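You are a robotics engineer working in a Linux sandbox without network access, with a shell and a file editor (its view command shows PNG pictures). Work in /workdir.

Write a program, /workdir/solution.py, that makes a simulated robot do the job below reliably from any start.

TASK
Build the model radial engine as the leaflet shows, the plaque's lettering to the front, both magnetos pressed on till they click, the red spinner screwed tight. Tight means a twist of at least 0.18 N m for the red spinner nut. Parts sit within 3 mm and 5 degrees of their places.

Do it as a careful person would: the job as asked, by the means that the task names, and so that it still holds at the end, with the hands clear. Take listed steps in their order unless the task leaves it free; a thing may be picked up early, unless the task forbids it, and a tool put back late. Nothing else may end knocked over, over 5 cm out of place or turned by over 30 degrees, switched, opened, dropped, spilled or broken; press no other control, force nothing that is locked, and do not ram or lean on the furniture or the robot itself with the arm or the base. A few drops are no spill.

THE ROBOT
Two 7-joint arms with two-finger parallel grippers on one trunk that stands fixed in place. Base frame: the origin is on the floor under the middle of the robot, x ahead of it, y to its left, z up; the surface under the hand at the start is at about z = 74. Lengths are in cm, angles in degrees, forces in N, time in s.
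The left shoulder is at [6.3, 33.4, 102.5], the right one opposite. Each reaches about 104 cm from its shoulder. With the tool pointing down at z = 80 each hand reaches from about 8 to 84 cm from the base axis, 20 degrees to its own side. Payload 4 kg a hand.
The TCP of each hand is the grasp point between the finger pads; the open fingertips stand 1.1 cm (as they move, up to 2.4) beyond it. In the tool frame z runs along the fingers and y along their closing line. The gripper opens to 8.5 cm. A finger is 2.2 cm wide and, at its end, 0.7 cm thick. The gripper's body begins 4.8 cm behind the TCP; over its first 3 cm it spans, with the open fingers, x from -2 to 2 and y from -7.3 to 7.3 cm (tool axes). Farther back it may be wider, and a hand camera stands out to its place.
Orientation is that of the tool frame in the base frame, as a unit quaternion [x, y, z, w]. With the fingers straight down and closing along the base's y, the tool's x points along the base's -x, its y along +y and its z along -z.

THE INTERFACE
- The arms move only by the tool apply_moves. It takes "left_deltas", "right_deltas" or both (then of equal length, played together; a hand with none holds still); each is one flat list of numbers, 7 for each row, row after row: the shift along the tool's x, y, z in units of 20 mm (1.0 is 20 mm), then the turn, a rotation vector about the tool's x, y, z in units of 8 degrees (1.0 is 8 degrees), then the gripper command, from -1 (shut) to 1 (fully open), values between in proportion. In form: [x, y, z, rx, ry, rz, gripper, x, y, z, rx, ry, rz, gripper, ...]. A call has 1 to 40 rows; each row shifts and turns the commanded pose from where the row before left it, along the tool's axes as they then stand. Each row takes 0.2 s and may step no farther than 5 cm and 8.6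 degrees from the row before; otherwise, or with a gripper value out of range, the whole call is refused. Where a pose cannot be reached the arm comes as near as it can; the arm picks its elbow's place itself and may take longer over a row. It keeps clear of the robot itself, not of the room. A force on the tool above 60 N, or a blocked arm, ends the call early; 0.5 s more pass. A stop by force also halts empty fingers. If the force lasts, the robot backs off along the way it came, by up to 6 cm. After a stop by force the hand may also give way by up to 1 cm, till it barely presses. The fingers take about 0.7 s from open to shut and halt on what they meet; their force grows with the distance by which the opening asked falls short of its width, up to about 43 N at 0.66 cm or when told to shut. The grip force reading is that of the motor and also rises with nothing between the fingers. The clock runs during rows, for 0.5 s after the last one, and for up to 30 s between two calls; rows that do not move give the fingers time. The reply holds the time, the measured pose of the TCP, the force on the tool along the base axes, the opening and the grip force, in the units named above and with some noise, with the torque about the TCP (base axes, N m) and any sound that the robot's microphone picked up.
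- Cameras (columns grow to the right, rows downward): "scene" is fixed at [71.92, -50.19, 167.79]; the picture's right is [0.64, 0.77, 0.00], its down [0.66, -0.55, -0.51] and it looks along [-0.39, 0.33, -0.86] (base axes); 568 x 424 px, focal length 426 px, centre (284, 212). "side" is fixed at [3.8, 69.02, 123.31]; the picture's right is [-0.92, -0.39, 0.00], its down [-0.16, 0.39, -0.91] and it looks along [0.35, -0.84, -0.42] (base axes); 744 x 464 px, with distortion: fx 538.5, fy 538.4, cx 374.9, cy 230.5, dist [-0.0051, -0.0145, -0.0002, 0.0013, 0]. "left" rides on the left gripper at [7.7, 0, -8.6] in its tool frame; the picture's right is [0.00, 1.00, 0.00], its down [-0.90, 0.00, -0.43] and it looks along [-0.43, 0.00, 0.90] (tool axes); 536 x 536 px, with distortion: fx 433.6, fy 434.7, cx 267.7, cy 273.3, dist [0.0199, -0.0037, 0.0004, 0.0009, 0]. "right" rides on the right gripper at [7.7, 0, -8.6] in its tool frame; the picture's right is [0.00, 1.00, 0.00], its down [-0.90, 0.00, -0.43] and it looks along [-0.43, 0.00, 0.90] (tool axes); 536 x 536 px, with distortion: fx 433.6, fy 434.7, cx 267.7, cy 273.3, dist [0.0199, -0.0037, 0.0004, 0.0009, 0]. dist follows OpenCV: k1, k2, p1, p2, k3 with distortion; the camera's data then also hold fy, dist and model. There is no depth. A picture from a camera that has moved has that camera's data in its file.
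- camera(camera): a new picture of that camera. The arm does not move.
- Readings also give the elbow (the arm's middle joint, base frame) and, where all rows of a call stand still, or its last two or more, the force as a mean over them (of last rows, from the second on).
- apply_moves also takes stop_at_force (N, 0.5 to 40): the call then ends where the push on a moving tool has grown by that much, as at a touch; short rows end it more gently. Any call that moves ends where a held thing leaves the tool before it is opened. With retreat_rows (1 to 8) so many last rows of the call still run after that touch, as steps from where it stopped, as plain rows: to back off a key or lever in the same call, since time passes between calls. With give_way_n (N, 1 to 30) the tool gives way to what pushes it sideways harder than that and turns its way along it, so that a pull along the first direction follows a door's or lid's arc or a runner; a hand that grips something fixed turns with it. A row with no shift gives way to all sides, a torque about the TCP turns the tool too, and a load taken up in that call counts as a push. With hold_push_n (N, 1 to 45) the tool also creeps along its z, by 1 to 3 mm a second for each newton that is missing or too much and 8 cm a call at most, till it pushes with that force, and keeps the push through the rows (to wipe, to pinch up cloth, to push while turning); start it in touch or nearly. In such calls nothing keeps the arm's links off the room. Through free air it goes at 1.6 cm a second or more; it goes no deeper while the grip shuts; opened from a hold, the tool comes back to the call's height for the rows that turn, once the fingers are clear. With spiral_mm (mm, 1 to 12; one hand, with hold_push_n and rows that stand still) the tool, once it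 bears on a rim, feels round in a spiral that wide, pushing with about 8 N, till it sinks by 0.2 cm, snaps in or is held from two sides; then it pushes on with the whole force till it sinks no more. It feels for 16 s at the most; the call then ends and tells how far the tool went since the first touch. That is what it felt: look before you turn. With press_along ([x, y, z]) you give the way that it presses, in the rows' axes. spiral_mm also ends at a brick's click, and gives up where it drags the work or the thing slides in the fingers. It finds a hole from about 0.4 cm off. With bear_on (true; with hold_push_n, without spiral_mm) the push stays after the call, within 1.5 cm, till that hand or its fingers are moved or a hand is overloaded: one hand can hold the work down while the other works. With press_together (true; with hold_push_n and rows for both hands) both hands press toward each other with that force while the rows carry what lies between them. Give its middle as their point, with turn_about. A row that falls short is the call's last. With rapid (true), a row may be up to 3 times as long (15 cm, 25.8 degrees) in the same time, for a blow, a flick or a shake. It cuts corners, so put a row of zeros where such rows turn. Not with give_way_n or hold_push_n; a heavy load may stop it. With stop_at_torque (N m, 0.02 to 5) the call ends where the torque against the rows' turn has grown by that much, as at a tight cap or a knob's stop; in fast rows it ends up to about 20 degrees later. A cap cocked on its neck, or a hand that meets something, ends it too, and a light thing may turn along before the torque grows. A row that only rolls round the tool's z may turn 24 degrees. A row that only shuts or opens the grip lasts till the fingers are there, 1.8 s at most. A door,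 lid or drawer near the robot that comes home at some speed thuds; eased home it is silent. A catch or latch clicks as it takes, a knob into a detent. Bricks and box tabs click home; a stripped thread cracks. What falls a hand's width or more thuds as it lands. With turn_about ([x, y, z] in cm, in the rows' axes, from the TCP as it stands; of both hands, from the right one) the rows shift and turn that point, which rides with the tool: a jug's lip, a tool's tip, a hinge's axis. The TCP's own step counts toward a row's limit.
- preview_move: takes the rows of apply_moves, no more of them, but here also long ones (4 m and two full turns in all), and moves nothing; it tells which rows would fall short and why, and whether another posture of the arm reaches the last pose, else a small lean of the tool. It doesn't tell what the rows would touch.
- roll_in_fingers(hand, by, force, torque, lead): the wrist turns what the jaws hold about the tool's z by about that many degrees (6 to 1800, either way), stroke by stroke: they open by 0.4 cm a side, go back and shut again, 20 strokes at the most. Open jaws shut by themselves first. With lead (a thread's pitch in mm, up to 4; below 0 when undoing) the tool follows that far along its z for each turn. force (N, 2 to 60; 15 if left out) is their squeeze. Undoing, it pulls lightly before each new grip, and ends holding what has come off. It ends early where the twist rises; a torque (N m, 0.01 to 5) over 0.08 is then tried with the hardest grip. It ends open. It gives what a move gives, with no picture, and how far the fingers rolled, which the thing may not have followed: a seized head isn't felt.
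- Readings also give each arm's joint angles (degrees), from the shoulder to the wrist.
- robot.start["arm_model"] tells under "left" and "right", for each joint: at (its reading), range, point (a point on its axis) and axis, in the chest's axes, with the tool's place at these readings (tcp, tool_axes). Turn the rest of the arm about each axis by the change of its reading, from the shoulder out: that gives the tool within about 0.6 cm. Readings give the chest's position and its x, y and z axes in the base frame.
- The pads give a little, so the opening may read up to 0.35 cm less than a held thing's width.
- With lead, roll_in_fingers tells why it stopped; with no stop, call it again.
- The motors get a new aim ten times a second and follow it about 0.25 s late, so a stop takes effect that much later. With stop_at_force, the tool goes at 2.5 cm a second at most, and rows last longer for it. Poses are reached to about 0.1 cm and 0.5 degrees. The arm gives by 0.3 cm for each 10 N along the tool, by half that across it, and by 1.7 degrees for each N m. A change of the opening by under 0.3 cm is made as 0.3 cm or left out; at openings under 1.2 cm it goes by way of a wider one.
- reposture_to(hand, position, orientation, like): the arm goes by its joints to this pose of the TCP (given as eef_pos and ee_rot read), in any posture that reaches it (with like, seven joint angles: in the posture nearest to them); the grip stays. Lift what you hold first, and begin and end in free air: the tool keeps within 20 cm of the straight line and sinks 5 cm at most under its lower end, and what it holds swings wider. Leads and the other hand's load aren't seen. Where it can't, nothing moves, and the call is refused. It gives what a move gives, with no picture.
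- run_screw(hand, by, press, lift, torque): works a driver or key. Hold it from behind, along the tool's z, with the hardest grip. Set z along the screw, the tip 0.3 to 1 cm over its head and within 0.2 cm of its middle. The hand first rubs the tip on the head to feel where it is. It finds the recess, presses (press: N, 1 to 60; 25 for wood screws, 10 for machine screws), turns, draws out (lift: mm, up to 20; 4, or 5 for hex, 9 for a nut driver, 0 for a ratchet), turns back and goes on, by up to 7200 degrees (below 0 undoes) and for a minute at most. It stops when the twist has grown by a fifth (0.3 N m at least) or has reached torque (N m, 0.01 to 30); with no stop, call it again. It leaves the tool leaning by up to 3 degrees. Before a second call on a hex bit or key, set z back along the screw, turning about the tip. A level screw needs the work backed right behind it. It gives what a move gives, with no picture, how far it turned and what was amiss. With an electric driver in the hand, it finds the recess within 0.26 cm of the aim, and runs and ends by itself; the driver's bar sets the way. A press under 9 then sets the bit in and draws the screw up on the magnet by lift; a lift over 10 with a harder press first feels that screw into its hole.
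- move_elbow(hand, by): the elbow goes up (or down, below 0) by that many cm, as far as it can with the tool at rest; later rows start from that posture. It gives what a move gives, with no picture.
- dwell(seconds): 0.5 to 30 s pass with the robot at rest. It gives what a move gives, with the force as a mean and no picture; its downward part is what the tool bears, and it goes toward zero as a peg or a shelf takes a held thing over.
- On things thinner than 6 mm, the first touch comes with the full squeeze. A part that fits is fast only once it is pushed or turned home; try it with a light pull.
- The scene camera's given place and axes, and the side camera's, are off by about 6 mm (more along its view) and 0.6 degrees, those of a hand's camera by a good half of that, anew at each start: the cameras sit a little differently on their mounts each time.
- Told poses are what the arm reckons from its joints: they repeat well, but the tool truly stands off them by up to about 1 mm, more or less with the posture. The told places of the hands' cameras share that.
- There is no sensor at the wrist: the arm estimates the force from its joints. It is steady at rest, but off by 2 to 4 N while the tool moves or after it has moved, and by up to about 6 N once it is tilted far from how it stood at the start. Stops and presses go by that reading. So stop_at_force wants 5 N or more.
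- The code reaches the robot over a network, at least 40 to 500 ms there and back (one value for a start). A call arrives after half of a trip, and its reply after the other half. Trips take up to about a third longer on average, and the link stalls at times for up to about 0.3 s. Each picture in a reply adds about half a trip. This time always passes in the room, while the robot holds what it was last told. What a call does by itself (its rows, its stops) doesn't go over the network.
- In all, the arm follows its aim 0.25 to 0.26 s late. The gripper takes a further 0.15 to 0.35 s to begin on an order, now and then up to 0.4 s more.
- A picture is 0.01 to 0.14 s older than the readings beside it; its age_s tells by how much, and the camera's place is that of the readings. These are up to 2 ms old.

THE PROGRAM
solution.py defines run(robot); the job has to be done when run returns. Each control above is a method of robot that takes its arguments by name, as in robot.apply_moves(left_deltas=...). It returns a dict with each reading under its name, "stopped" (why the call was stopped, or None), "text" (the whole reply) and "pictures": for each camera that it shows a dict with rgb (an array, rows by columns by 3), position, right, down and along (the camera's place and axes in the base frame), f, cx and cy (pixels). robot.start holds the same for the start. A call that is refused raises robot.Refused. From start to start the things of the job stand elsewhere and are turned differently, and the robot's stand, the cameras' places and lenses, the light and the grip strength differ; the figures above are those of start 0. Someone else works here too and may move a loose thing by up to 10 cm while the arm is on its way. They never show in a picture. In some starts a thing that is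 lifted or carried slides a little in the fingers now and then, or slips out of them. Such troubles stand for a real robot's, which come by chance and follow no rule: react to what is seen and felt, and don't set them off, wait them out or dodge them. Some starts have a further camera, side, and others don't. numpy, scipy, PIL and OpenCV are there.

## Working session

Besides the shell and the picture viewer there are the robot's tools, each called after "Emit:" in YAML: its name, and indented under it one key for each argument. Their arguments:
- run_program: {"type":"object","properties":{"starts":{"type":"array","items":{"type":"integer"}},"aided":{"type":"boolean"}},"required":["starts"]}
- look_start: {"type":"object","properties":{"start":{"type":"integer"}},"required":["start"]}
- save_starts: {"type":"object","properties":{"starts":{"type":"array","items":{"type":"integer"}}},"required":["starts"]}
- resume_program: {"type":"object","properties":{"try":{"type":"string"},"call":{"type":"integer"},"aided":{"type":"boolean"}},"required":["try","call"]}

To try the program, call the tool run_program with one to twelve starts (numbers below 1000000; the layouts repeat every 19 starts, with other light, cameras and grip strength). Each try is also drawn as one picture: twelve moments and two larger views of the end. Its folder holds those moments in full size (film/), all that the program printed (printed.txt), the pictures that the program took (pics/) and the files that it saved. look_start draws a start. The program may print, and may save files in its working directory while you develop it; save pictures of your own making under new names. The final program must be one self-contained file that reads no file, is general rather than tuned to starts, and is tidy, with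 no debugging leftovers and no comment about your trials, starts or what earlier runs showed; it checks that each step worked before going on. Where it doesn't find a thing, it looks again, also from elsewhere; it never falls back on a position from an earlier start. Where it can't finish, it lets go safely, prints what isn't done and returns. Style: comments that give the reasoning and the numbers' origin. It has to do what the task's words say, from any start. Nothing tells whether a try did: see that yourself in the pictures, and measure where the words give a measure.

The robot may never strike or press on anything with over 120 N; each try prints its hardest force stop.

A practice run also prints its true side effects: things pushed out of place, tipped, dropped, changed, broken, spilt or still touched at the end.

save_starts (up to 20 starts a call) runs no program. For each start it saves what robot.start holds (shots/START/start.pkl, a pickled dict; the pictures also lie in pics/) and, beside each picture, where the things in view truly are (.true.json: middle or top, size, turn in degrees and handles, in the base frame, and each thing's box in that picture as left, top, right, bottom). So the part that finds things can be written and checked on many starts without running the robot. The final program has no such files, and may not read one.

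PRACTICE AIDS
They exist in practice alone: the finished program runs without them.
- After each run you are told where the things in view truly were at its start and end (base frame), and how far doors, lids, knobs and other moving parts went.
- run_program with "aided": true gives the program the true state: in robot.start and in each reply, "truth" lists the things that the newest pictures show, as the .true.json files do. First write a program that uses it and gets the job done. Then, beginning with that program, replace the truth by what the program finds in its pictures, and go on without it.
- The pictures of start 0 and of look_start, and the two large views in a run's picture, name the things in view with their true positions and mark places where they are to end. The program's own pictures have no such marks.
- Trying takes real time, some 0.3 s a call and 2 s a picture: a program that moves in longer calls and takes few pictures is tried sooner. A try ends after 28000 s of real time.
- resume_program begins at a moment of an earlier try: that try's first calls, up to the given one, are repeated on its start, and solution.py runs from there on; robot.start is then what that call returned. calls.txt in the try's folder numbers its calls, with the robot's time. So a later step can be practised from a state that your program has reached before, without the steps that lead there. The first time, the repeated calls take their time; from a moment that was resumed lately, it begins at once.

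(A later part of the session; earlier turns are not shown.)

```bash
cd /workdir; cat src/p30_view.py src/p40_find.py
```

```text
# ---------------------------------------------------------------------------
# Pictures, and fitting shapes to them
# ---------------------------------------------------------------------------

def sample(image, uv):
    uv = uv.astype(np.float32)
    return cv2.remap(image, uv[..., 0], uv[..., 1], cv2.INTER_LINEAR, borderMode=cv2.BORDER_REPLICATE)


def faint_edge(colour):
    """The change per pixel that counts as half an edge: about three times the cameras' grain."""
    return 2.5 + 0.03 * colour.mean(-1)


# The hand cameras in the tool's frame, from the task: they look 25.5 degrees in toward the fingers.
CAMERA_SLANT = 25.5
CAMERA = pose([7.68, 0, -8.6], rot(Y * -CAMERA_SLANT) @ rot(UP * 90))


# Ranges of brightness, red less green and green less blue, taken from pictures of the kit after
# balancing them on the bench top. Outside its ranges a colour fades away over COLOUR_FADE.
COLOURS = {"black": ((0, 0.36), (-1, 1), (-1, 1)), "steel": ((0.4, 3), (-0.03, 0.06), (-0.07, 0.06)),
           "slate": ((0.35, 1.1), (-0.1, -0.03), (-0.15, -0.07)), "walnut": ((0.15, 0.62), (0.09, 0.35), (-0.03, 0.12)),
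           "wood": ((0.55, 1.4), (0.11, 0.22), (0.14, 0.28)), "brass": ((0.3, 3), (0.08, 0.31), (0.32, 0.7)),
           "brown": ((0.45, 1.1), (0.29, 0.42), (0.18, 0.32)), "yellow": ((0.7, 3), (0.08, 0.25), (0.42, 0.8)),
           "maroon": ((0.2, 0.7), (0.28, 0.58), (-0.02, 0.19)), "red": ((0.4, 1.5), (0.56, 1), (-0.05, 0.17))}
COLOUR_FADE = np.float32([0.14, 0.04, 0.04])


class Mount:
    """How a hand camera truly sits: a small pose, in its own axes, after the one that is told."""

    def __init__(self):
        self.error = np.eye(4)
        self.offsets = []  # told place of the camera less the one that follows from the told tool
        self.white = np.ones(3)  # the colour in which it shows the bench top


class View:
    """One picture with its camera."""

    def __init__(self, picture, mount, tool=None, gap=None):
        self.rgb = np.asarray(picture["rgb"], np.uint8)
        self.mount = mount
        axes = np.c_[picture["right"], picture["down"], picture["along"]]
        self.told = pose(picture["position"], Rotation.from_matrix(axes).as_matrix())
        self.focal = np.array([picture["f"], picture.get("fy", picture["f"])], float)
        self.centre = np.array([picture["cx"], picture["cy"]], float)
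        self.dist = np.array(picture.get("dist", np.zeros(5)), float)
        self.size = np.array(self.rgb.shape[1::-1])
        self.tone = cv2.GaussianBlur(self.rgb.astype(np.float32), (0, 0), 0.6)
        self.free = np.ones(self.rgb.shape[:2], np.uint8)  # 0 where the fingers hide the scene
        if tool is not None:
            # The two disagree by a steady millimetre or so. Less that, the camera's is the finer reading.
            mount.offsets.append((self.told - tool @ CAMERA)[:3, 3])
            self.told = shifted(self.told, -np.median(mount.offsets, axis=0))
            self.tool = self.told @ inv(CAMERA)
            for corners in finger_boxes(gap, 0.12):
                self.mask(apply(self.tool, corners))
        self._cues = {}

    def mask(self, corners, border=1):
        """Leave out what lies behind these base-frame points."""
        outline = cv2.convexHull(self.project(corners)[0].round().astype(np.int32))
        cv2.fillConvexPoly(self.free, outline, 0)
        cv2.polylines(self.free, [outline], True, 0, 2 * border)

    @property
    def camera(self):
        return self.told @ self.mount.error

    def project(self, points):
        """Pixels of base-frame points (OpenCV's lens model, in complex numbers), and the points in the camera's frame."""
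        camera = self.camera
        local = (points - camera[:3, 3]) @ camera[:3, :3]
        ray = local[..., :1] + 1j * local[..., 1:2]
        ray /= np.maximum(local[..., 2:], np.abs(ray) / 2 + 0.01)
        k1, k2, p1, p2, k3 = self.dist
        r2 = ray.real ** 2 + ray.imag ** 2
        bent = ray * (1 + r2 * (k1 + r2 * (k2 + r2 * k3)) + ray * complex(p2, -p1)) + 2 * r2 * complex(p2, p1)
        return bent.view(float) * self.focal + self.centre, local

    def shows(self, uv, border=4):
        inside = (uv > border) & (uv < self.size - 1 - border)
        return inside[..., 0] & inside[..., 1] & (self.free.take(self.index(uv), mode="clip") > 0)

    def index(self, uv):
        return np.round(uv).astype(int) @ [1, self.size[0]]

    def colour(self, name):
        """For each pixel, how well it has this colour (0..1)."""
        if name not in self._cues:
            rgb = self.tone / np.float32(self.mount.white)
            value = rgb.max(-1) + 1
            traits = np.dstack([value / np.percentile(value[self.free > 0], 80), -np.diff(rgb) / value[..., None]])
            low, high = np.float32(COLOURS[name]).T
            self._cues[name] = np.clip(1 - (np.maximum(low - traits, traits - high) / COLOUR_FADE).max(-1), 0, 1) * self.free
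        return self._cues[name]

    def edges(self, reach):
        """For 8 directions of the normal and each pixel, the worth of the best such edge within reach (px)."""
        if reach not in self._cues:
            du, dv = (cv2.Sobel(self.tone, cv2.CV_32F, *order, scale=1 / 8) for order in ((1, 0), (0, 1)))
            change = [((du * c + dv * s) ** 2).sum(-1) for c, s, _ in np.float32(flat(np.arange(8) * 22.5))]
            disc = cv2.getStructuringElement(cv2.MORPH_ELLIPSE, (2 * reach + 1,) * 2)
            worth = [change[k] / (change[k] + 10 * change[k - 4] + faint_edge(self.tone) ** 2) for k in range(8)]
            self._cues[reach] = np.stack([cv2.blur(cv2.dilate(w * self.free, disc), (reach | 1,) * 2) for w in worth])
        return self._cues[reach]

    def trace(self, rows, T):
        """Contour samples of a shape at pose T: base points, pixels, camera points, normals, weights."""
        points = apply(T, rows[:, :3])
        uv, local = self.project(points)
        run = self.project(points + 0.01 * rows[:, 3:6] @ T[:3, :3].T)[0] - uv
        length = norm(run, axis=1) * local[:, 2] / (0.01 * self.focal[0])  # edges seen end-on count less
        weight = rows[:, 6] * np.clip(length, 0, 1) * self.shows(uv)
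        return points, uv, local, unit(run)[:, ::-1] * [1, -1], weight

    def crossings(self, uv, normal, reach):
        """The edges that cross each sample's normal within reach: offsets (px), contrast and worth (0..1)."""
        steps = np.arange(-np.ceil(reach) - 1, np.ceil(reach) + 1.25, 0.5)
        line = uv[:, None] + steps[:, None] * normal[:, None]
        aside = (normal[:, ::-1] * [1, -1])[:, None]
        left, middle, right = (sample(self.tone, line + k * aside) for k in (-1, 0, 1))
        profile = (left + middle + right) / 3
        across = norm(profile[:, 2:] - profile[:, :-2], axis=2)
        along = norm(right - left, axis=2)[:, 2:-2] / 2
        before, here, after = across[:, :-2], across[:, 1:-1], across[:, 2:]
        offset = steps[2:-2] + np.clip(0.25 * (after - before) / np.maximum(2 * here - before - after, 1e-6), -0.5, 0.5)
        worth = here ** 2 / (here ** 2 + 6 * along ** 2 + faint_edge(profile[:, 2:-2]) ** 2)
        return offset, here, worth * ((here >= before) & (here > after))

    def nearest_edges(self, uv, normal, reach):
        """For each sample the offset and worth of the likeliest edge."""
        offset, contrast, worth = self.crossings(uv, normal, reach)
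        best = np.arange(len(uv)), (worth * contrast ** 0.25 * np.exp(-1.5 * (offset / reach) ** 2)).argmax(1)
        return offset[best], worth[best]

    def on_edges(self, uv, normal):
        """How well each sample lies on an edge that stands out from those beside it (0..1)."""
        offset, contrast, worth = self.crossings(uv, normal, 5)
        return (worth * np.sqrt(contrast / (contrast.max(1, keepdims=True) + 1e-6)) * np.exp(-0.8 * offset ** 2)).max(1)


# How far a fit may stray from its first guess: x, y, z in cm, then turns about them in degrees.
FREE = (1, 1, 1, 20, 20, 20)
LEVEL = (1, 1, 0.02, 1e-3, 1e-3, 20)
FIXED = (1e-4,) * 6


Fit = collections.namedtuple("Fit", "T score size")


def fit(shape, T, views, slack=FREE, reaches=(5, 4, 3, 2, 2), held=False, calibrate=False):
    """Pull a shape's contours onto the edges of several pictures (robust Gauss-Newton).

    With held, T is a pose in the tool's frame. With calibrate, the mount of the views' camera is
    fitted too. Returns the pose and the share of the contours that lies on edges.
    """
    frames = [view.tool if held else np.eye(4) for view in views]
    mount = views[0].mount
    # The mount is off by about 3.5 mm and 0.35 degrees, as the task states.
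    sigma = np.array([*slack, *((0.35,) * 6 if calibrate else (1e-5,) * 6)], float)
    strayed = np.r_[np.zeros(6), mount.error[:3, 3], rotvec(mount.error)] * calibrate
    for k, reach in enumerate(reaches):
        if k in (0, len(reaches) // 2):
            contours = [shape.contours(apply(inv(F @ T), view.camera[:3, 3])) for view, F in zip(views, frames)]
        slopes, offsets, weights = [np.zeros((0, 12))], [[]], [[]]
        for view, F, rows in zip(views, frames, contours):
            points, uv, local, normal, weight = view.trace(rows, F @ T)
            if not weight.any():
                continue
            offset, worth = view.nearest_edges(uv, normal, reach)
            depth = np.maximum(local[:, 2:], 1)
            in_camera = np.c_[normal, -(normal * local[:, :2] / depth).sum(1)] * view.focal[0] / depth
            in_frame = in_camera @ view.camera[:3, :3].T @ F[:3, :3]
            lever = apply(inv(F), points) - T[:3, 3]
            slopes.append(np.c_[in_frame, np.radians(np.cross(lever, in_frame)),
                                -in_camera, -np.radians(np.cross(local, in_camera))])
            offsets.append(offset)
            weights.append(weight * worth)
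        J, offset, weight = np.concatenate(slopes), np.concatenate(offsets), np.concatenate(weights)
        step = np.zeros(12)
        for _ in range(4):
            w = weight / (1 + ((offset - J @ step) / (0.35 * reach)) ** 2) ** 2
            step = np.linalg.solve((J.T * w) @ J + np.diag(sigma ** -2), (J.T * w) @ offset - strayed / sigma ** 2)
        strayed += step
        T = turned(shifted(T, step[:3]), step[3:6])
        if calibrate:
            mount.error = mount.error @ pose(step[6:9], rot(step[9:]))
    met, total = 0.0, 10.0  # a few samples that count as missed keep a mere glimpse from scoring well
    for view, F, rows in zip(views, frames, contours):
        _, uv, _, normal, weight = view.trace(rows, F @ T)
        if weight.any():
            # Each picture counts by the direction that it bears out worst, so a board's edge is no match.
            facing = weight[:, None] * ((normal @ flat(np.arange(0, 180, 30.0))[:, :2].T) ** 2 + 0.1)
            met += weight.sum() * (view.on_edges(uv, normal) @ facing / facing.sum(0)).min()
            total += weight.sum()
    return Fit(T, met / total, total)



# ---------------------------------------------------------------------------
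# Finding things whose place is not known
# ---------------------------------------------------------------------------

def rests(rolls, pitches=(0,)):
    return [rot(Y * pitch) @ rot(X * roll) for roll in rolls for pitch in pitches]


WASHER_RESTS = rests((0, 18, 36, 65, 90))  # flat, leaning on a board's edge, on its side
ROUND_RESTS = WASHER_RESTS + rests((107, 155, 180))
# For each thing: the colour that betrays it, the middle and radius of that patch, and the ways it may lie.
# Plainer things come later, when the others can no longer be taken for them.
CLUES = {"stand": ("walnut", (2.4, 0, DECK), 7, rests([0])),
         "board": ("wood", (0, 0, BOARD), 11, rests([0])),
         "propeller": ("brown", (0, 0, 0.7), 1.4, rests((0, -30, 30))),
         "front cover": ("slate", (0, 0, 1.8), 3, rests((0, 180, -10, 10)) + rests([0], (-10, 10))),
         "spinner": ("red", (0, 0, 1.4), 1.3, ROUND_RESTS + rests((122, 138))),
         "cylinder": ("black", (2, 0, 0), 1.3, rests(range(0, 360, 45), (0, -18, 18)) + rests([0], [-90])),
         "magneto": ("maroon", (0, 0, 1.8), 0.8, ROUND_RESTS),
         "cam gear": ("brass", (0, 0, 0.7), 1.8, ROUND_RESTS),
         "plaque": ("brass", (0, 0, 1.4), 1.8, rests([0], (0, 90, -90))),
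         "thrust collar": ("brass", (0, 0, 0.5), 1, WASHER_RESTS),
         "nose case": ("steel", (0, 0, 1.5), 1.3, ROUND_RESTS),
         "hub plate": ("steel", (0, 0, 0.5), 1.3, WASHER_RESTS)}
ROUND = ("spinner", "magneto", "cam gear", "thrust collar", "nose case", "hub plate")
SURE = 0.27  # true matches score 0.35 to 0.8, false ones less than 0.25


def bench_colour(views):
    """The colour of the pale bench top, which fills much of a survey picture, scaled to a mean of 1."""
    pixels = np.concatenate([view.tone[::6, ::6].reshape(-1, 3) for view in views])
    pixels = pixels[(pixels.min(1) > np.percentile(pixels.min(1), 60)) & (pixels.max(1) < 250)]
    colour = np.median(np.r_[pixels / pixels.mean(1, keepdims=True), [np.ones(3)]], axis=0)
    return colour / colour.mean()


def front_edge(views):
    """The x at which the dark floor ends and the bench begins."""
    xs = np.arange(8, 60, 0.25)
    places = grid(xs, np.arange(-45, 45), [BENCH]).reshape(len(xs), -1, 3)
    dark, seen = 1.0, 1.0
    for view in views:
        uv = view.project(places)[0]
        dark, seen = dark + (sample(view.colour("black"), uv) * view.shows(uv)).sum(1), seen + view.shows(uv).sum(1)
    return xs[np.argmin((dark / seen)[4:] - (dark / seen)[:-4]) + 2]


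def colour_match(shape, T, views, held=False):
    """The share of a shape's paint that the pictures show where it should be."""
    shares = []
    for view in views:
        at = view.tool @ T if held else T
        for colour, points in shape.sketch(apply(inv(at), view.camera[:3, 3]))[1]:
            uv = view.project(apply(at, points))[0]
            if view.shows(uv).any():
                shares.append(sample(view.colour(colour), uv[None, view.shows(uv)]).mean())
    return np.mean(shares) if shares else 0.0


def merit(found):
    """Of two fits that score alike, the better is the one that accounts for more edges, or stands upright."""
    return found.score * found.size ** 0.35 * (1 + 0.12 * (found.T[2, 2] > 0.95))


def best_fit(shape, guesses, views, slack=FREE, reaches=(6, 5, 4, 3, 2, 2), held=False, likely=lambda T: 1):
    """The best of the fits from several guesses, scored by its edges and colours together."""
    fits = (fit(shape, T, views, slack, reaches, held) for T in guesses)
    return max((Fit(T, share * likely(T) * min(1, 0.4 + colour_match(shape, T, views, held)), size) for T, share, size in fits), key=merit)


def patches(name, views, allowed, step=0.3):
    """Places on the bench, likeliest first, where the thing's colour shows among corners or curves."""
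    colour, _, radius, _ = CLUES[name]
    places = np.dstack(np.meshgrid(np.arange(8, 95, step), np.arange(-75, 70, step), [BENCH + 1.8], indexing="ij"))
    total, count = 0, 0.3
    for view in views:
        uv = view.project(places)[0]
        weight = view.shows(uv) * unit(view.camera[:3, 3] - places)[..., 2] ** 6 * 10  # steep views see best
        cue = sample(view.colour(colour), uv)
        if radius < 5:
            edges = np.stack([cv2.GaussianBlur(sample(e, uv), (0, 0), radius / step * 0.7) for e in view.edges(1)])
            cue = cue * np.sort(edges, axis=0)[2]
        total, count = total + weight * cue, count + weight
    inner, outer = (cv2.GaussianBlur(total / count * allowed(places), (0, 0), k * radius / step) for k in (0.7, 1.6))
    strength = inner - outer * (radius < 5)
    peaks = (strength == ndimage.maximum_filter(strength, 9)) & (strength > 0.1 * strength.max() + 1e-3)
    return places[peaks][np.argsort(-strength[peaks])]


def guesses(name, shape, place, views, grounds):
    """Slide sketches of the thing over the pictures round a place, in every way that it may lie; best first."""
    _, middle, radius, ways = CLUES[name]
    step = 0.22 + 0.06 * radius
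    shifts = grid(*[np.arange(-6, 7) * step] * 2, [0])
    size = norm(shape.hull[:, :2] - middle[:2], axis=1).max()
    slides = [view.index(view.project(place + shifts)[0] - view.project(place)[0])[:, None] for view in views]
    found = []
    for way in ways:
        yaws = [0] if name in ROUND and abs(way[2, 2]) > 0.99 else span(0, 360, np.degrees(1.7 * step / size))[1:]
        for yaw, ground in itertools.product(yaws, grounds):
            T = pose([*place[:2], ground - ((shape.hull - middle) @ way[2]).min()], rot(UP * yaw) @ way) @ pose(-np.array(middle))
            score = 0.03 * len(views) * (way[2, 2] > 0.999)  # most things stand upright
            for view, slide in zip(views, slides):
                rows, paints = shape.sketch(apply(inv(T), view.camera[:3, 3]))
                _, uv, _, normal, weight = view.trace(rows, T)
                maps = view.edges(round(0.7 * step * view.focal[0] / norm(place - view.camera[:3, 3])))
                direction = np.round(bearing(normal) / 22.5).astype(int) % 8
                score = score + maps.take(slide + view.index(uv) + direction * maps[0].size, mode="clip") @ weight / (weight.sum() + 5)
                for colour, points in paints:
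                    pixels = slide + view.index(view.project(apply(T, points))[0])
                    score = score + 0.3 * view.colour(colour).take(pixels, mode="clip").mean(1) / len(paints)
            found.append((score.max(), shifted(T, shifts[score.argmax()])))
    return [T for _, T in sorted(found, key=lambda guess: -guess[0])]


class Thing:
    def __init__(self, name, T, shape=None):
        self.name, self.T, self.shape = name, T, shape or SHAPES[name]

    @property
    def middle(self):
        return apply(self.T, self.shape.middle)

    @property
    def tilt(self):
        return angle(self.T[:3, 2], UP)

    def distance(self, points):
        return self.shape.distance_at(self.T, points)


class Bench:
    """What is known of the bench and of the things on it."""

    def __init__(self, front):
        self.front = front
        self.stand = Thing("stand", None, stand_shape())  # its shape takes in each part that is fitted
        self.boards, self.fixtures, self.loose = [], [], []
        self.seats = {name: list(seats) for name, seats in SEATS.items()}  # those that are still empty

    def but(self, thing):
        """The bench as it would be without the thing."""
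        bench = copy.copy(self)
        bench.loose = [other for other in self.loose if other is not thing]
        return bench

    def ground(self, points):
        """The height of the bench, board or stand's deck under each point."""
        level = points * [1, 1, 0] + UP * (BENCH + BOARD / 2)
        heights = [(board.distance(level) < 0) * BOARD for board in self.boards]
        return BENCH + np.max(heights + [(STAND.distance_at(self.stand.T, level) < 0) * DECK], axis=0)

    def height(self, shape, T):
        """How far the shape's lowest point is over the ground."""
        points = apply(T, shape.hull)
        inward = points + 0.25 * unit(apply(T, shape.middle) - points)  # it may touch the side of a board
        return (points[:, 2] - self.ground(inward)).min()

    def room(self, points, but=None):
        """Each point's distance from the nearest thing."""
        return np.min([thing.distance(points) for thing in [self.stand, *self.fixtures, *self.loose] if thing is not but], axis=0)

    def beyond(self, points):
        """How far each point is behind, to the left of and to the right of the boards."""
        corners = np.concatenate([apply(board.T, board.shape.hull) for board in self.boards])
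        return points[..., 0] - corners[:, 0].max(), points[..., 1] - corners[:, 1].max(), corners[:, 1].min() - points[..., 1]

    def seeing(self, place, radius, views):
        """The three nearest views that show the place with this much around it."""
        def distance(view):
            return norm(view.camera[:3, 3] - place)

        def hidden(view):
            return radius < 5 and self.stand.distance(np.linspace(place + UP, view.camera[:3, 3], 80)).min() < -0.1
        return sorted((view for view in views if not hidden(view) and
                       view.shows(view.project(place)[0], min(radius * view.focal[0] / distance(view), 90))), key=distance)[:3]

    def find_big(self, name, shape, views, most_views):
        """Fits of the stand or a board, best first."""
        fits = []
        for place in patches(name, views, lambda places: places[..., 0] > self.front + 1)[:4]:
            seeing = self.seeing(place, 11, views)[:most_views]
            if seeing:
                fits.append(best_fit(shape, guesses(name, shape, place, seeing, [BENCH])[:8], seeing, LEVEL, (9, 7, 5, 4, 3, 2, 2)))
        return sorted(fits, key=lambda found: -found.score)

    def identify(self, name, place, views, known=None):
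        """The best fit of a part round this place; it should rest on the ground, and outside the other things."""
        shape, others = SHAPES[name], [thing for thing in [self.stand, *self.loose] if thing is not known]

        def likely(T):
            core = apply(T, (shape.hull + shape.middle) / 2)
            return (0.6 + 0.4 / (1 + (self.height(shape, T) / 0.45) ** 4)) * all(other.distance(core).min() > 0 for other in others)
        grounds = np.unique(self.ground(place + flat(np.arange(0, 360, 45.0)) * 2.5))
        starts = guesses(name, shape, place, views, grounds)[:8] + ([known.T] if known else [])
        found = best_fit(shape, starts, views, likely=likely)
        if found.score < 0.4 * SURE:
            return found
        # It may have settled on the wrong one of two edges that run side by side.
        return best_fit(shape, [found.T, *(shifted(found.T, 0.25 * flat(a)) for a in range(0, 360, 90))], views, likely=likely)

    def find_missing(self, views, stray):
        """Add the parts that are needed and not yet known, up to this far behind the boards."""
        def allowed(places):
            behind, left, right = self.beyond(places)
            return (places[..., 0] > self.front) & (behind < stray) & (np.maximum(left, right) < stray + 6) & (self.room(places) > 0.6)
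        for name in CLUES:
            missing = len(self.seats.get(name, ())) - sum(thing.name == name for thing in self.loose)
            fits = []
            for place in patches(name, views, allowed)[:missing + 4] if missing > 0 else []:
                seeing = self.seeing(place, 2.5, views)
                if seeing:
                    fits.append(self.identify(name, place, seeing))
                if CLUES[name][0] != "steel" and sum(found.score > 1.5 * SURE for found in fits) > missing - (missing == 1):
                    break  # steel is too common a colour to stop at the first good match
            self.debug = getattr(self, "debug", {}); self.debug[name] = fits
            for T, score, _ in sorted(fits, key=merit, reverse=True):
                thing = Thing(name, T)
                if missing and score > SURE and self.room(thing.middle[None])[0] > 0.5:
                    self.loose.append(thing)
                    missing -= 1
```

```bash
cd /workdir; cat src/p50_hand.py src/p60_plan.py
```

```text
# ---------------------------------------------------------------------------
# Moving an arm
# ---------------------------------------------------------------------------

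TRAVEL = BENCH + SHAFT_TOP + 6.5  # at this height of the TCP, the fingers and their load clear the shaft
PARK = np.array([38, 44, TRAVEL + 6])  # of the left hand; the right one's is opposite
TOUCH = 6  # N; the force reading wanders by up to 4 N while the arm moves


class Trouble(Exception):
    """A step did not work."""


def attitude(yaw, lean=(0, 0, 0)):
    """Fingers down and the camera facing this bearing, then leaned by a level rotation vector."""
    return rot(lean) @ rot(UP * yaw) @ np.diag([-1.0, 1, -1])


def yaw_and_lean(T):
    lean = swing(-UP, T[:3, 2])
    return bearing(rot(-lean) @ -T[:3, 0]), lean


def viewpoint(target, distance, yaw, slant=CAMERA_SLANT):
    """The tool pose from which the camera looks at the target, this far from straight down."""
    R = attitude(yaw, flat(yaw - 90) * (slant - CAMERA_SLANT))
    return pose(target - R @ apply(CAMERA, UP * distance), R)


class Hand:
    def __init__(self, robot, side):
        self.robot, self.side = robot, side
        self.sign = 1 if side == "left" else -1
        model = robot.start["arm_model"][side]
        joints = np.array(model["point"])
        self.shoulder = np.array(robot.start["chest position"]) + [*joints[0, :2], joints[1, 2]]
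        self.upper, self.fore = norm(joints[3] - joints[1]), norm(joints[5] - joints[3])
        self.neck = norm(model["tcp"] - joints[5])
        self.mount = Mount()
        self.command = 1.0
        self.load = 0.0  # the width of what the fingers hold
        self.heard = ""
        self.read(robot.start)

    def read(self, reply):
        self.reply = reply
        self.T = pose(reply[self.side + "_eef_pos"], Rotation.from_quat(reply[self.side + "_ee_rot"]).as_matrix())
        self.gap = reply[self.side + "_finger_gap"]
        self.force = np.array(reply[self.side + "_wrist_force"])
        self.joints = reply[self.side + "_joint angles"]
        self.heard += "".join(line for line in reply["text"].splitlines() if "heard" in line)
        return reply

    def arm(self, T):
        """Wrist and elbow for tool poses, with the elbow as high as it goes."""
        wrist = T[..., :3, 3] - self.neck * T[..., :3, 2]
        line, length = unit(wrist - self.shoulder), norm(wrist - self.shoulder, axis=-1, keepdims=True)
        along = np.clip((self.upper ** 2 - self.fore ** 2 + length ** 2) / (2 * length), 0, self.upper)
        return wrist, self.shoulder + along * line + np.sqrt(self.upper ** 2 - along ** 2) * unit(UP - line * line[..., 2:])

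    def posture(self, T):
        """The arm's bearing and tilt, the bends of elbow and wrist, the wrist's swivel and the last joint's twist."""
        wrist, elbow = self.arm(T)
        upper, fore = elbow - self.shoulder, wrist - elbow
        hinge = np.cross(T[..., :3, 2], fore)
        twist = np.degrees(np.arctan2((hinge * T[..., :3, 0]).sum(-1), (hinge * T[..., :3, 1]).sum(-1)))
        return (bearing(upper + fore), angle(upper, UP), angle(upper, fore), angle(fore, T[..., :3, 2]),
                angle(hinge, np.cross(upper + fore, UP)), twist)

    def strain(self, T):
        """A cost that rises near the stops of elbow (2, 145), wrist (117) and last joint (175); inf out of reach."""
        _, _, elbow, bend, swivel, twist = self.posture(T)
        spare = np.min([elbow - 16, 142.5 - elbow, 114 - bend, bend * np.cos(np.radians(swivel)) - 8], axis=0)
        return np.where(spare > 0, 3 / (3 + np.abs(spare)) + 0.1 * (twist / 180) ** 2 + (twist / 175) ** 24, np.inf)

    def eased(self, T):
        """The pose, leaned toward or away from the shoulder as little as it takes to reach it."""
        axis = unit(np.cross(T[:3, 3] - self.shoulder, UP))
        leans = (turned(T, axis * a) for a in sorted(range(-60, 61, 3), key=abs))
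        return next((lean for lean in leans if np.isfinite(self.strain(lean))), T)

    def rows(self, poses, step, unwind):
        """Rows through the poses. They start from the measured pose, which takes out what the last move left."""
        rows, here, twist = [], self.T, self.sign * self.joints[6]
        for goal in poses:
            start, (yaw0, lean0), (yaw1, lean1) = here, yaw_and_lean(here), yaw_and_lean(goal)
            spin = wrap(yaw1 - yaw0)
            twist += wrap(self.posture(goal)[0] - self.posture(start)[0]) - spin
            twist += wrap(self.posture(goal)[-1] - twist)
            if goal is unwind:  # go round the other way where the short way meets the last joint's stop
                spin, twist = spin + twist - wrap(twist), wrap(twist)
            n = int(max(apart(start, goal) / step, (abs(spin) + norm(lean1 - lean0)) / 8.4)) + 1
            for f in np.arange(1, n + 1) / n:
                there = pose(start[:3, 3] + f * (goal[:3, 3] - start[:3, 3]),
                             attitude(yaw0 + f * spin, lean0 + f * (lean1 - lean0)))
                delta = inv(here) @ there
                rows.append([*delta[:3, 3] / 2, *rotvec(delta) / 8, self.command])
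                here = there
        return rows

    def still(self, count):
        return [[0] * 6 + [self.command]] * count

    def play(self, rows, **options):
        """Returns why the move was stopped, or None."""
        for i in range(0, len(rows), 40):
            deltas = {self.side + "_deltas": [float(x) for row in rows[i:i + 40] for x in row]}
            if self.read(self.robot.apply_moves(**deltas, **options))["stopped"]:
                break
        stopped = self.reply["stopped"]
        if self.load and self.gap < max(self.load - 0.8, self.load / 3):
            self.load = 0.0
            raise Trouble("it slipped out of the fingers")
        return stopped

    def feel(self, *poses, step=0.5, force=TOUCH):
        """Move until something is touched; tells whether it was."""
        return bool(self.play(self.rows(poses, step, None) + self.still(1), stop_at_force=force))

    def go(self, *poses, step=4.8, unwind=None):
        """Move through free air."""
        stopped = self.play(self.rows(poses, step, unwind) + self.still(1))
        if stopped:
            raise Trouble(stopped)

    def raised(self, T):
        return self.eased(shifted(T, UP * max(0, TRAVEL - T[2, 3])))

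    def travel(self, *way, gap=None):
        """Up, across above everything on the bench, and warily down along the way, with the fingers set to the gap."""
        over = self.raised(way[0])
        self.go(self.raised(self.T), over, unwind=over)
        if gap:
            self.command = min(gap / 4.25 - 1, 1.0)
        if abs(self.joints[2]) > 30 or self.arm(over)[1][2] - self.reply[self.side + "_elbow"][2] > 1.5 or apart(self.T, over) > 1:
            # Left to itself the elbow drifts outward, where there is a wall, and the shoulder toward its stops.
            heading, tilt, elbow, bend, _, twist = (float(a) for a in self.posture(over))
            with contextlib.suppress(self.robot.Refused):
                self.read(self.robot.reposture_to(
                    hand=self.side, position=over[:3, 3].tolist(), orientation=Rotation.from_matrix(over[:3, :3]).as_quat().tolist(),
                    like=[-self.sign * heading, tilt, 0, elbow, 0, bend, self.sign * twist]))
        if (gap or apart(over, way[-1]) > 0.1) and self.feel(*way, force=10):
            raise Trouble("the hand touched something on its way down")

    def park(self):
        place = pose(PARK * [1, self.sign, 1], attitude(60 * self.sign))
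        if apart(self.T, place) > 3:
            self.travel(place)

    def open_to(self, gap):
        self.command, self.load = float(np.clip(gap / 4.25 - 1, -1, 1)), 0.0
        self.play(self.still(3))

    def picture(self):
        return View(self.robot.camera(camera=self.side)["pictures"][self.side], self.mount, self.T, self.gap)


# ---------------------------------------------------------------------------
# Choosing a grip that suits both where a part lies and where it is to go
# ---------------------------------------------------------------------------

# Where the pads may pinch each part: middle, closing axis, width, and a cost for the less good ones.
PINCHES = {
    "plaque": [((0, 0, 2.0), X, 0.3, 0), ((0, 0, 1.7), Y, 5.6, 1.5)],
    "cylinder": [((2.4, 0, 0), Y, 2.56, 0), ((3.2, 0, 0), Y, 2.56, 0.2), ((4.0, 0, 0), Y, 2.56, 0.5), ((4.8, 0, 0), Y, 2.56, 1.2),
                 ((3, 0, 0.3), X, 6.0, 0.5), ((3.2, 0, 0.08), UP, 2.7, 1.5)],
    "cam gear": [((0, 0, 0.42), X, 3.8, 0)],
    "front cover": [((0, 0, 1.15), flat(a), 7.2, 0) for a in range(0, 180, 15)],
    "magneto": [((0, 0, 1.2), X, 1.8, 0)],
    "nose case": [((0, 0, 0.5), X, 3.04, 0)],
    "thrust collar": [((0, 0, 0.55), X, 2.0, 0), ((0.4, 0, 0.5), UP, 1.0, 1.5)],
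    "propeller": [((0, 0, 0.8), flat(a), 2.84, abs(a) / 40) for a in (0, -20, 20)],
    "hub plate": [((0, 0, 0.44), X, 2.8, 0), ((0.6, 0, 0.4), UP, 0.8, 1.5)],
    "spinner": [((0, 0, 0.5), X, 2.8, 0)]}
# With the hand pitched by 27 degrees its camera looks straight down on the part and on its seat.
PITCHED = ("cylinder", "cam gear", "front cover")

Plan = collections.namedtuple("Plan", "cost hand thing spin held width aside goal seat")


def opening(width):
    return max(width + 0.8, 1.3)  # under 1.2 cm the fingers would go by way of a wider opening


def spins(name):
    """The turns about its own axis that leave a part as it was."""
    count = 24 if name in ROUND else 2 if name in ("front cover", "propeller") else 1
    return np.array([turn(UP * 360 * k / count) for k in range(count)])


@functools.lru_cache(None)
def grips(name):
    """All ways to hold a part: its poses in the tool's frame, their widths and their costs."""
    found = []
    for (middle, axis, width, cost), flip in itertools.product(PINCHES[name], (1, -1)[:1 + (len(spins(name)) == 1)]):
        down = Y if axis is UP else -UP
        pinch = pose(middle, np.c_[np.cross(flip * axis, down), flip * axis, down])
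        for pitch in range(-180, 180, 6):
            pitched = pinch @ turn(Y * pitch)
            unhandy = min(((pitch - 27 * (name in PITCHED)) / 45) ** 2, 0.6)
            unhandy += 0.5 * (name == "cylinder" and pinch[0, 0] > 0.5)  # the camera should be on the flange's side
            # A pitched pad may hold the part near its low corner; depth is how far the tips reach past the middle.
            for aside, depth in itertools.product((0, -0.6, 0.6), (0, 0.1, 0.25, 0.5, 0.8)):
                found.append((inv(pitched @ pose([aside, 0, depth - fingertip(width)])), width,
                              cost + unhandy + 0.5 * abs(aside) + 0.35 / (depth + 0.25)))
    return tuple(np.array(column) for column in zip(*found))


def quick_cost(bench, hand, tools, widths):
    """The part of a pose's cost that needs no look at the things around it. One row of tools for each width."""
    tips = tools[..., :3, 3] + tools[..., :3, 2] * fingertip(widths)[:, None, None]
    sag = 1.1 * np.abs(tools[..., 2, 0]) + (widths[:, None] / 2 + 0.7) * np.abs(tools[..., 2, 1])
    lean = angle(tools[..., :3, 2], -UP)
    possible = (lean < 67) & (np.abs(tools[..., 2, 1]) < 0.62) & (tips[..., 2] - sag > BENCH)
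    for point in (tips, hand.arm(tools)[0]):
        possible &= norm(point[..., :2] - PARK[:2] * [1, -hand.sign], axis=-1) > 23  # room for the other, parked hand
    cost = np.full(lean.shape, np.inf)
    across = np.maximum(-hand.sign * tips[..., 1] - 3, 0)  # each hand keeps to its own side where it can
    cost[possible] = hand.strain(tools[possible]) + ((lean / 55) ** 4 + 3 * tools[..., 2, 1] ** 2 + 0.08 * across)[possible]
    return cost


def crowding(bench, tool, width, thing, held, asides):
    """The cost of how near the hand comes to other things at a pose and on its way up, and that way's step aside."""
    hand = apply(tool, np.r_[finger_points(width, opening(width)), BODY])
    margin = np.r_[np.zeros(len(hand) - len(BODY)), np.full(len(BODY), 0.35)]

    def room(points):
        return np.min([bench.room(points, thing), points[:, 2] - BENCH, *(board.distance(points) for board in bench.boards)], axis=0)
    if (room(hand) - margin).min() < 0.1 or thing.shape.distance_at(held, BODY).min() < 0.3:
        return np.inf, None
    least = min((room(hand + UP * height) - margin).min() for height in (0.6, 1.8, 3))
    # The leaflet leans back from 3 cm behind the boards, and a 10 cm bin may stand 2.5 cm to their left.
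    behind, left, right = bench.beyond(hand)
    high = hand[:, 2] - BENCH
    risk = np.maximum([(behind - 3 - 0.2 * high).max(), np.minimum(left - 2.5, 11 - high).max(), (right - 12).max()], 0).sum()
    load = np.r_[hand, apply(tool @ held, thing.shape.hull)]
    away = unit((tool - bench.stand.T)[:3, 3] * [1, 1, 0])
    for aside in asides if least > 0.1 else ():
        way = [UP * 3 + away * aside * f for f in (0.5, 1)] + [UP * height + away * aside for height in (7, 11, 15, 19)]
        if all(bench.stand.distance((load if len(asides) > 1 else hand) + shift).min() > 0.3 for shift in way):
            return 1.5 * max(0, 1 - least / 0.7) ** 2 + 0.3 * risk + 0.1 * aside, away * aside
    return np.inf, None


def plan_move(bench, hand, thing, goals, straight=False):
    """The cheapest way for a hand to take a thing to one of the goals (pose, cost, seat), or None.

    Costs start as lower bounds; the dearer check for room is made only on the choice that is cheapest so far.
    """
    helds, widths, costs = grips(thing.name)
    turns = spins(thing.name)
    places = thing.T @ turns, np.array([goal[0] for goal in goals])
    taking = quick_cost(bench, hand, places[0] @ inv(helds)[:, None], widths) + costs[:, None]
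    usable = np.isfinite(taking).any(1)
    if straight:  # the part's axis on the tool's, so that the wrist can turn it
        usable &= (helds[:, 2, 2] < -0.999) & (np.abs(helds[:, 0, 3]) < 0.01)
    helds, widths = helds[usable], widths[usable]
    if not (usable.any() and goals):
        return None
    tables = taking[usable], quick_cost(bench, hand, places[1] @ inv(helds)[:, None], widths) + [goal[1] for goal in goals]
    totals, checked = tables[0].min(1) + tables[1].min(1), {}
    while np.isfinite(totals.min()) and len(checked) < 6000:
        g = totals.argmin()
        choice = [(end, g, tables[end][g].argmin()) for end in (0, 1)]
        for end, _, k in (key for key in choice if key not in checked):
            cost, checked[end, g, k] = crowding(bench, places[end][k] @ inv(helds[g]), widths[g], thing, helds[g], (0,) if end else (0, 4, 8))
            tables[end][g, k] += cost
            totals[g] = tables[0][g].min() + tables[1][g].min()
            break
        else:
            goal, _, seat = goals[choice[1][2]]
            return Plan(totals[g], hand, thing, turns[choice[0][2]], helds[g], widths[g], checked[choice[0]], goal, seat)
    return None


def cheapest(plans):
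    return min(filter(None, plans), key=lambda plan: plan.cost, default=None)


def seat_goals(bench, name):
    return [(bench.stand.T @ seat @ spin, 0, seat) for seat in bench.seats[name] for spin in spins(name)]


def plan_fitting(bench, hands, thing):
    """Straight from where it lies to its seat."""
    return cheapest(plan_move(bench, hand, thing, seat_goals(bench, thing.name), thing.name == "spinner") for hand in hands)


def free_spots(bench, hands, thing):
    """A few level places on or between the boards with room around them, and their costs."""
    places = grid(np.arange(bench.front + 8, 80, 1.5), np.arange(-50, 50, 1.5), [0])
    places = places[np.max(bench.beyond(places), axis=0) < -4]
    places[:, 2] = bench.ground(places)
    radius = min(thing.shape.radius, 4)
    rim = places[:, None] + flat(np.arange(0, 360, 30.0)) * (radius + 0.7)
    room = np.min([bench.room(rim + UP * height, thing).min(1) for height in (0.6, 8.5)], axis=0)
    far = np.max([norm((places - hand.shoulder)[:, :2], axis=1) for hand in hands], axis=0)
    near = np.min([norm((places - hand.shoulder)[:, :2], axis=1) for hand in hands], axis=0)
    cost = 0.4 * np.maximum(4 - room, 0) + 0.08 * np.maximum(far - 58, 0) + 0.08 * np.maximum(36 - near, 0)
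    cost[(np.ptp(bench.ground(rim), axis=1) > 0) | (room < 0.5) | (bench.room(places + UP * 0.6, thing) < radius * 0.7)] = np.inf
    spots = []
    while len(spots) < 4 and np.isfinite(cost.min()):
        spots.append((places[cost.argmin()], cost.min()))
        cost[norm(places - spots[-1][0], axis=1) < 9] = np.inf
    return spots


def spot_goals(bench, thing, spots, ways):
    goals = []
    for (spot, cost), way, yaw in itertools.product(spots, ways, range(0, 360, 30)):
        T = pose(spot, rot(UP * yaw) @ way) @ pose(-thing.shape.middle)
        T = shifted(T, -UP * bench.height(thing.shape, T))
        if bench.room(apply(T, thing.shape.hull), thing).min() > 1:
            goals.append((T, cost, None))
    return goals


def plan_setting_down(bench, hands, thing, out_of_the_way=None):
    """To a free spot, and as nearly upright as one grip allows, so that a second grip can do better."""
    spots = [spot for spot in free_spots(bench, hands, thing)
             if out_of_the_way is None or norm(spot[0] - out_of_the_way.middle) > 10]
    # Let go at up to 28 degrees, a part drops onto its foot. One that lies on its back goes by way of its side.
    stages = [(0,), (-14, 14), (-28, 28)][:1 + 2 * bool(thing.tilt > 45)] + [(-90, 90)] * bool(thing.tilt > 45)
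    for ways in [rests(rolls) for rolls in stages] + [[thing.T[:3, :3]]]:
        goals = spot_goals(bench, thing, spots, ways)
        for _ in range(4):
            plan = cheapest(plan_move(bench, hand, thing, goals) for hand in hands)
            if not plan:
                break
            after = Thing(thing.name, plan.goal)
            if out_of_the_way or after.tilt > 5 or plan_fitting(bench.but(thing), hands, after):
                return plan
            goals = [goal for goal in goals if norm(goal[0] - plan.goal) > 4]
    return None


def redirect(bench, plan, goals):
    """The plan with the cheapest of these goals that suits the grip it has, or None."""
    tools = np.array([goal[0] for goal in goals]).reshape(-1, 4, 4) @ inv(plan.held)
    costs = quick_cost(bench, plan.hand, tools[None], np.array([plan.width]))[0] + [goal[1] for goal in goals]
    for k in np.argsort(costs)[:np.isfinite(costs).sum()]:
        if np.isfinite(crowding(bench, tools[k], plan.width, plan.thing, plan.held, (0,))[0]):
            return plan._replace(goal=goals[k][0], seat=goals[k][2])
    return None
```

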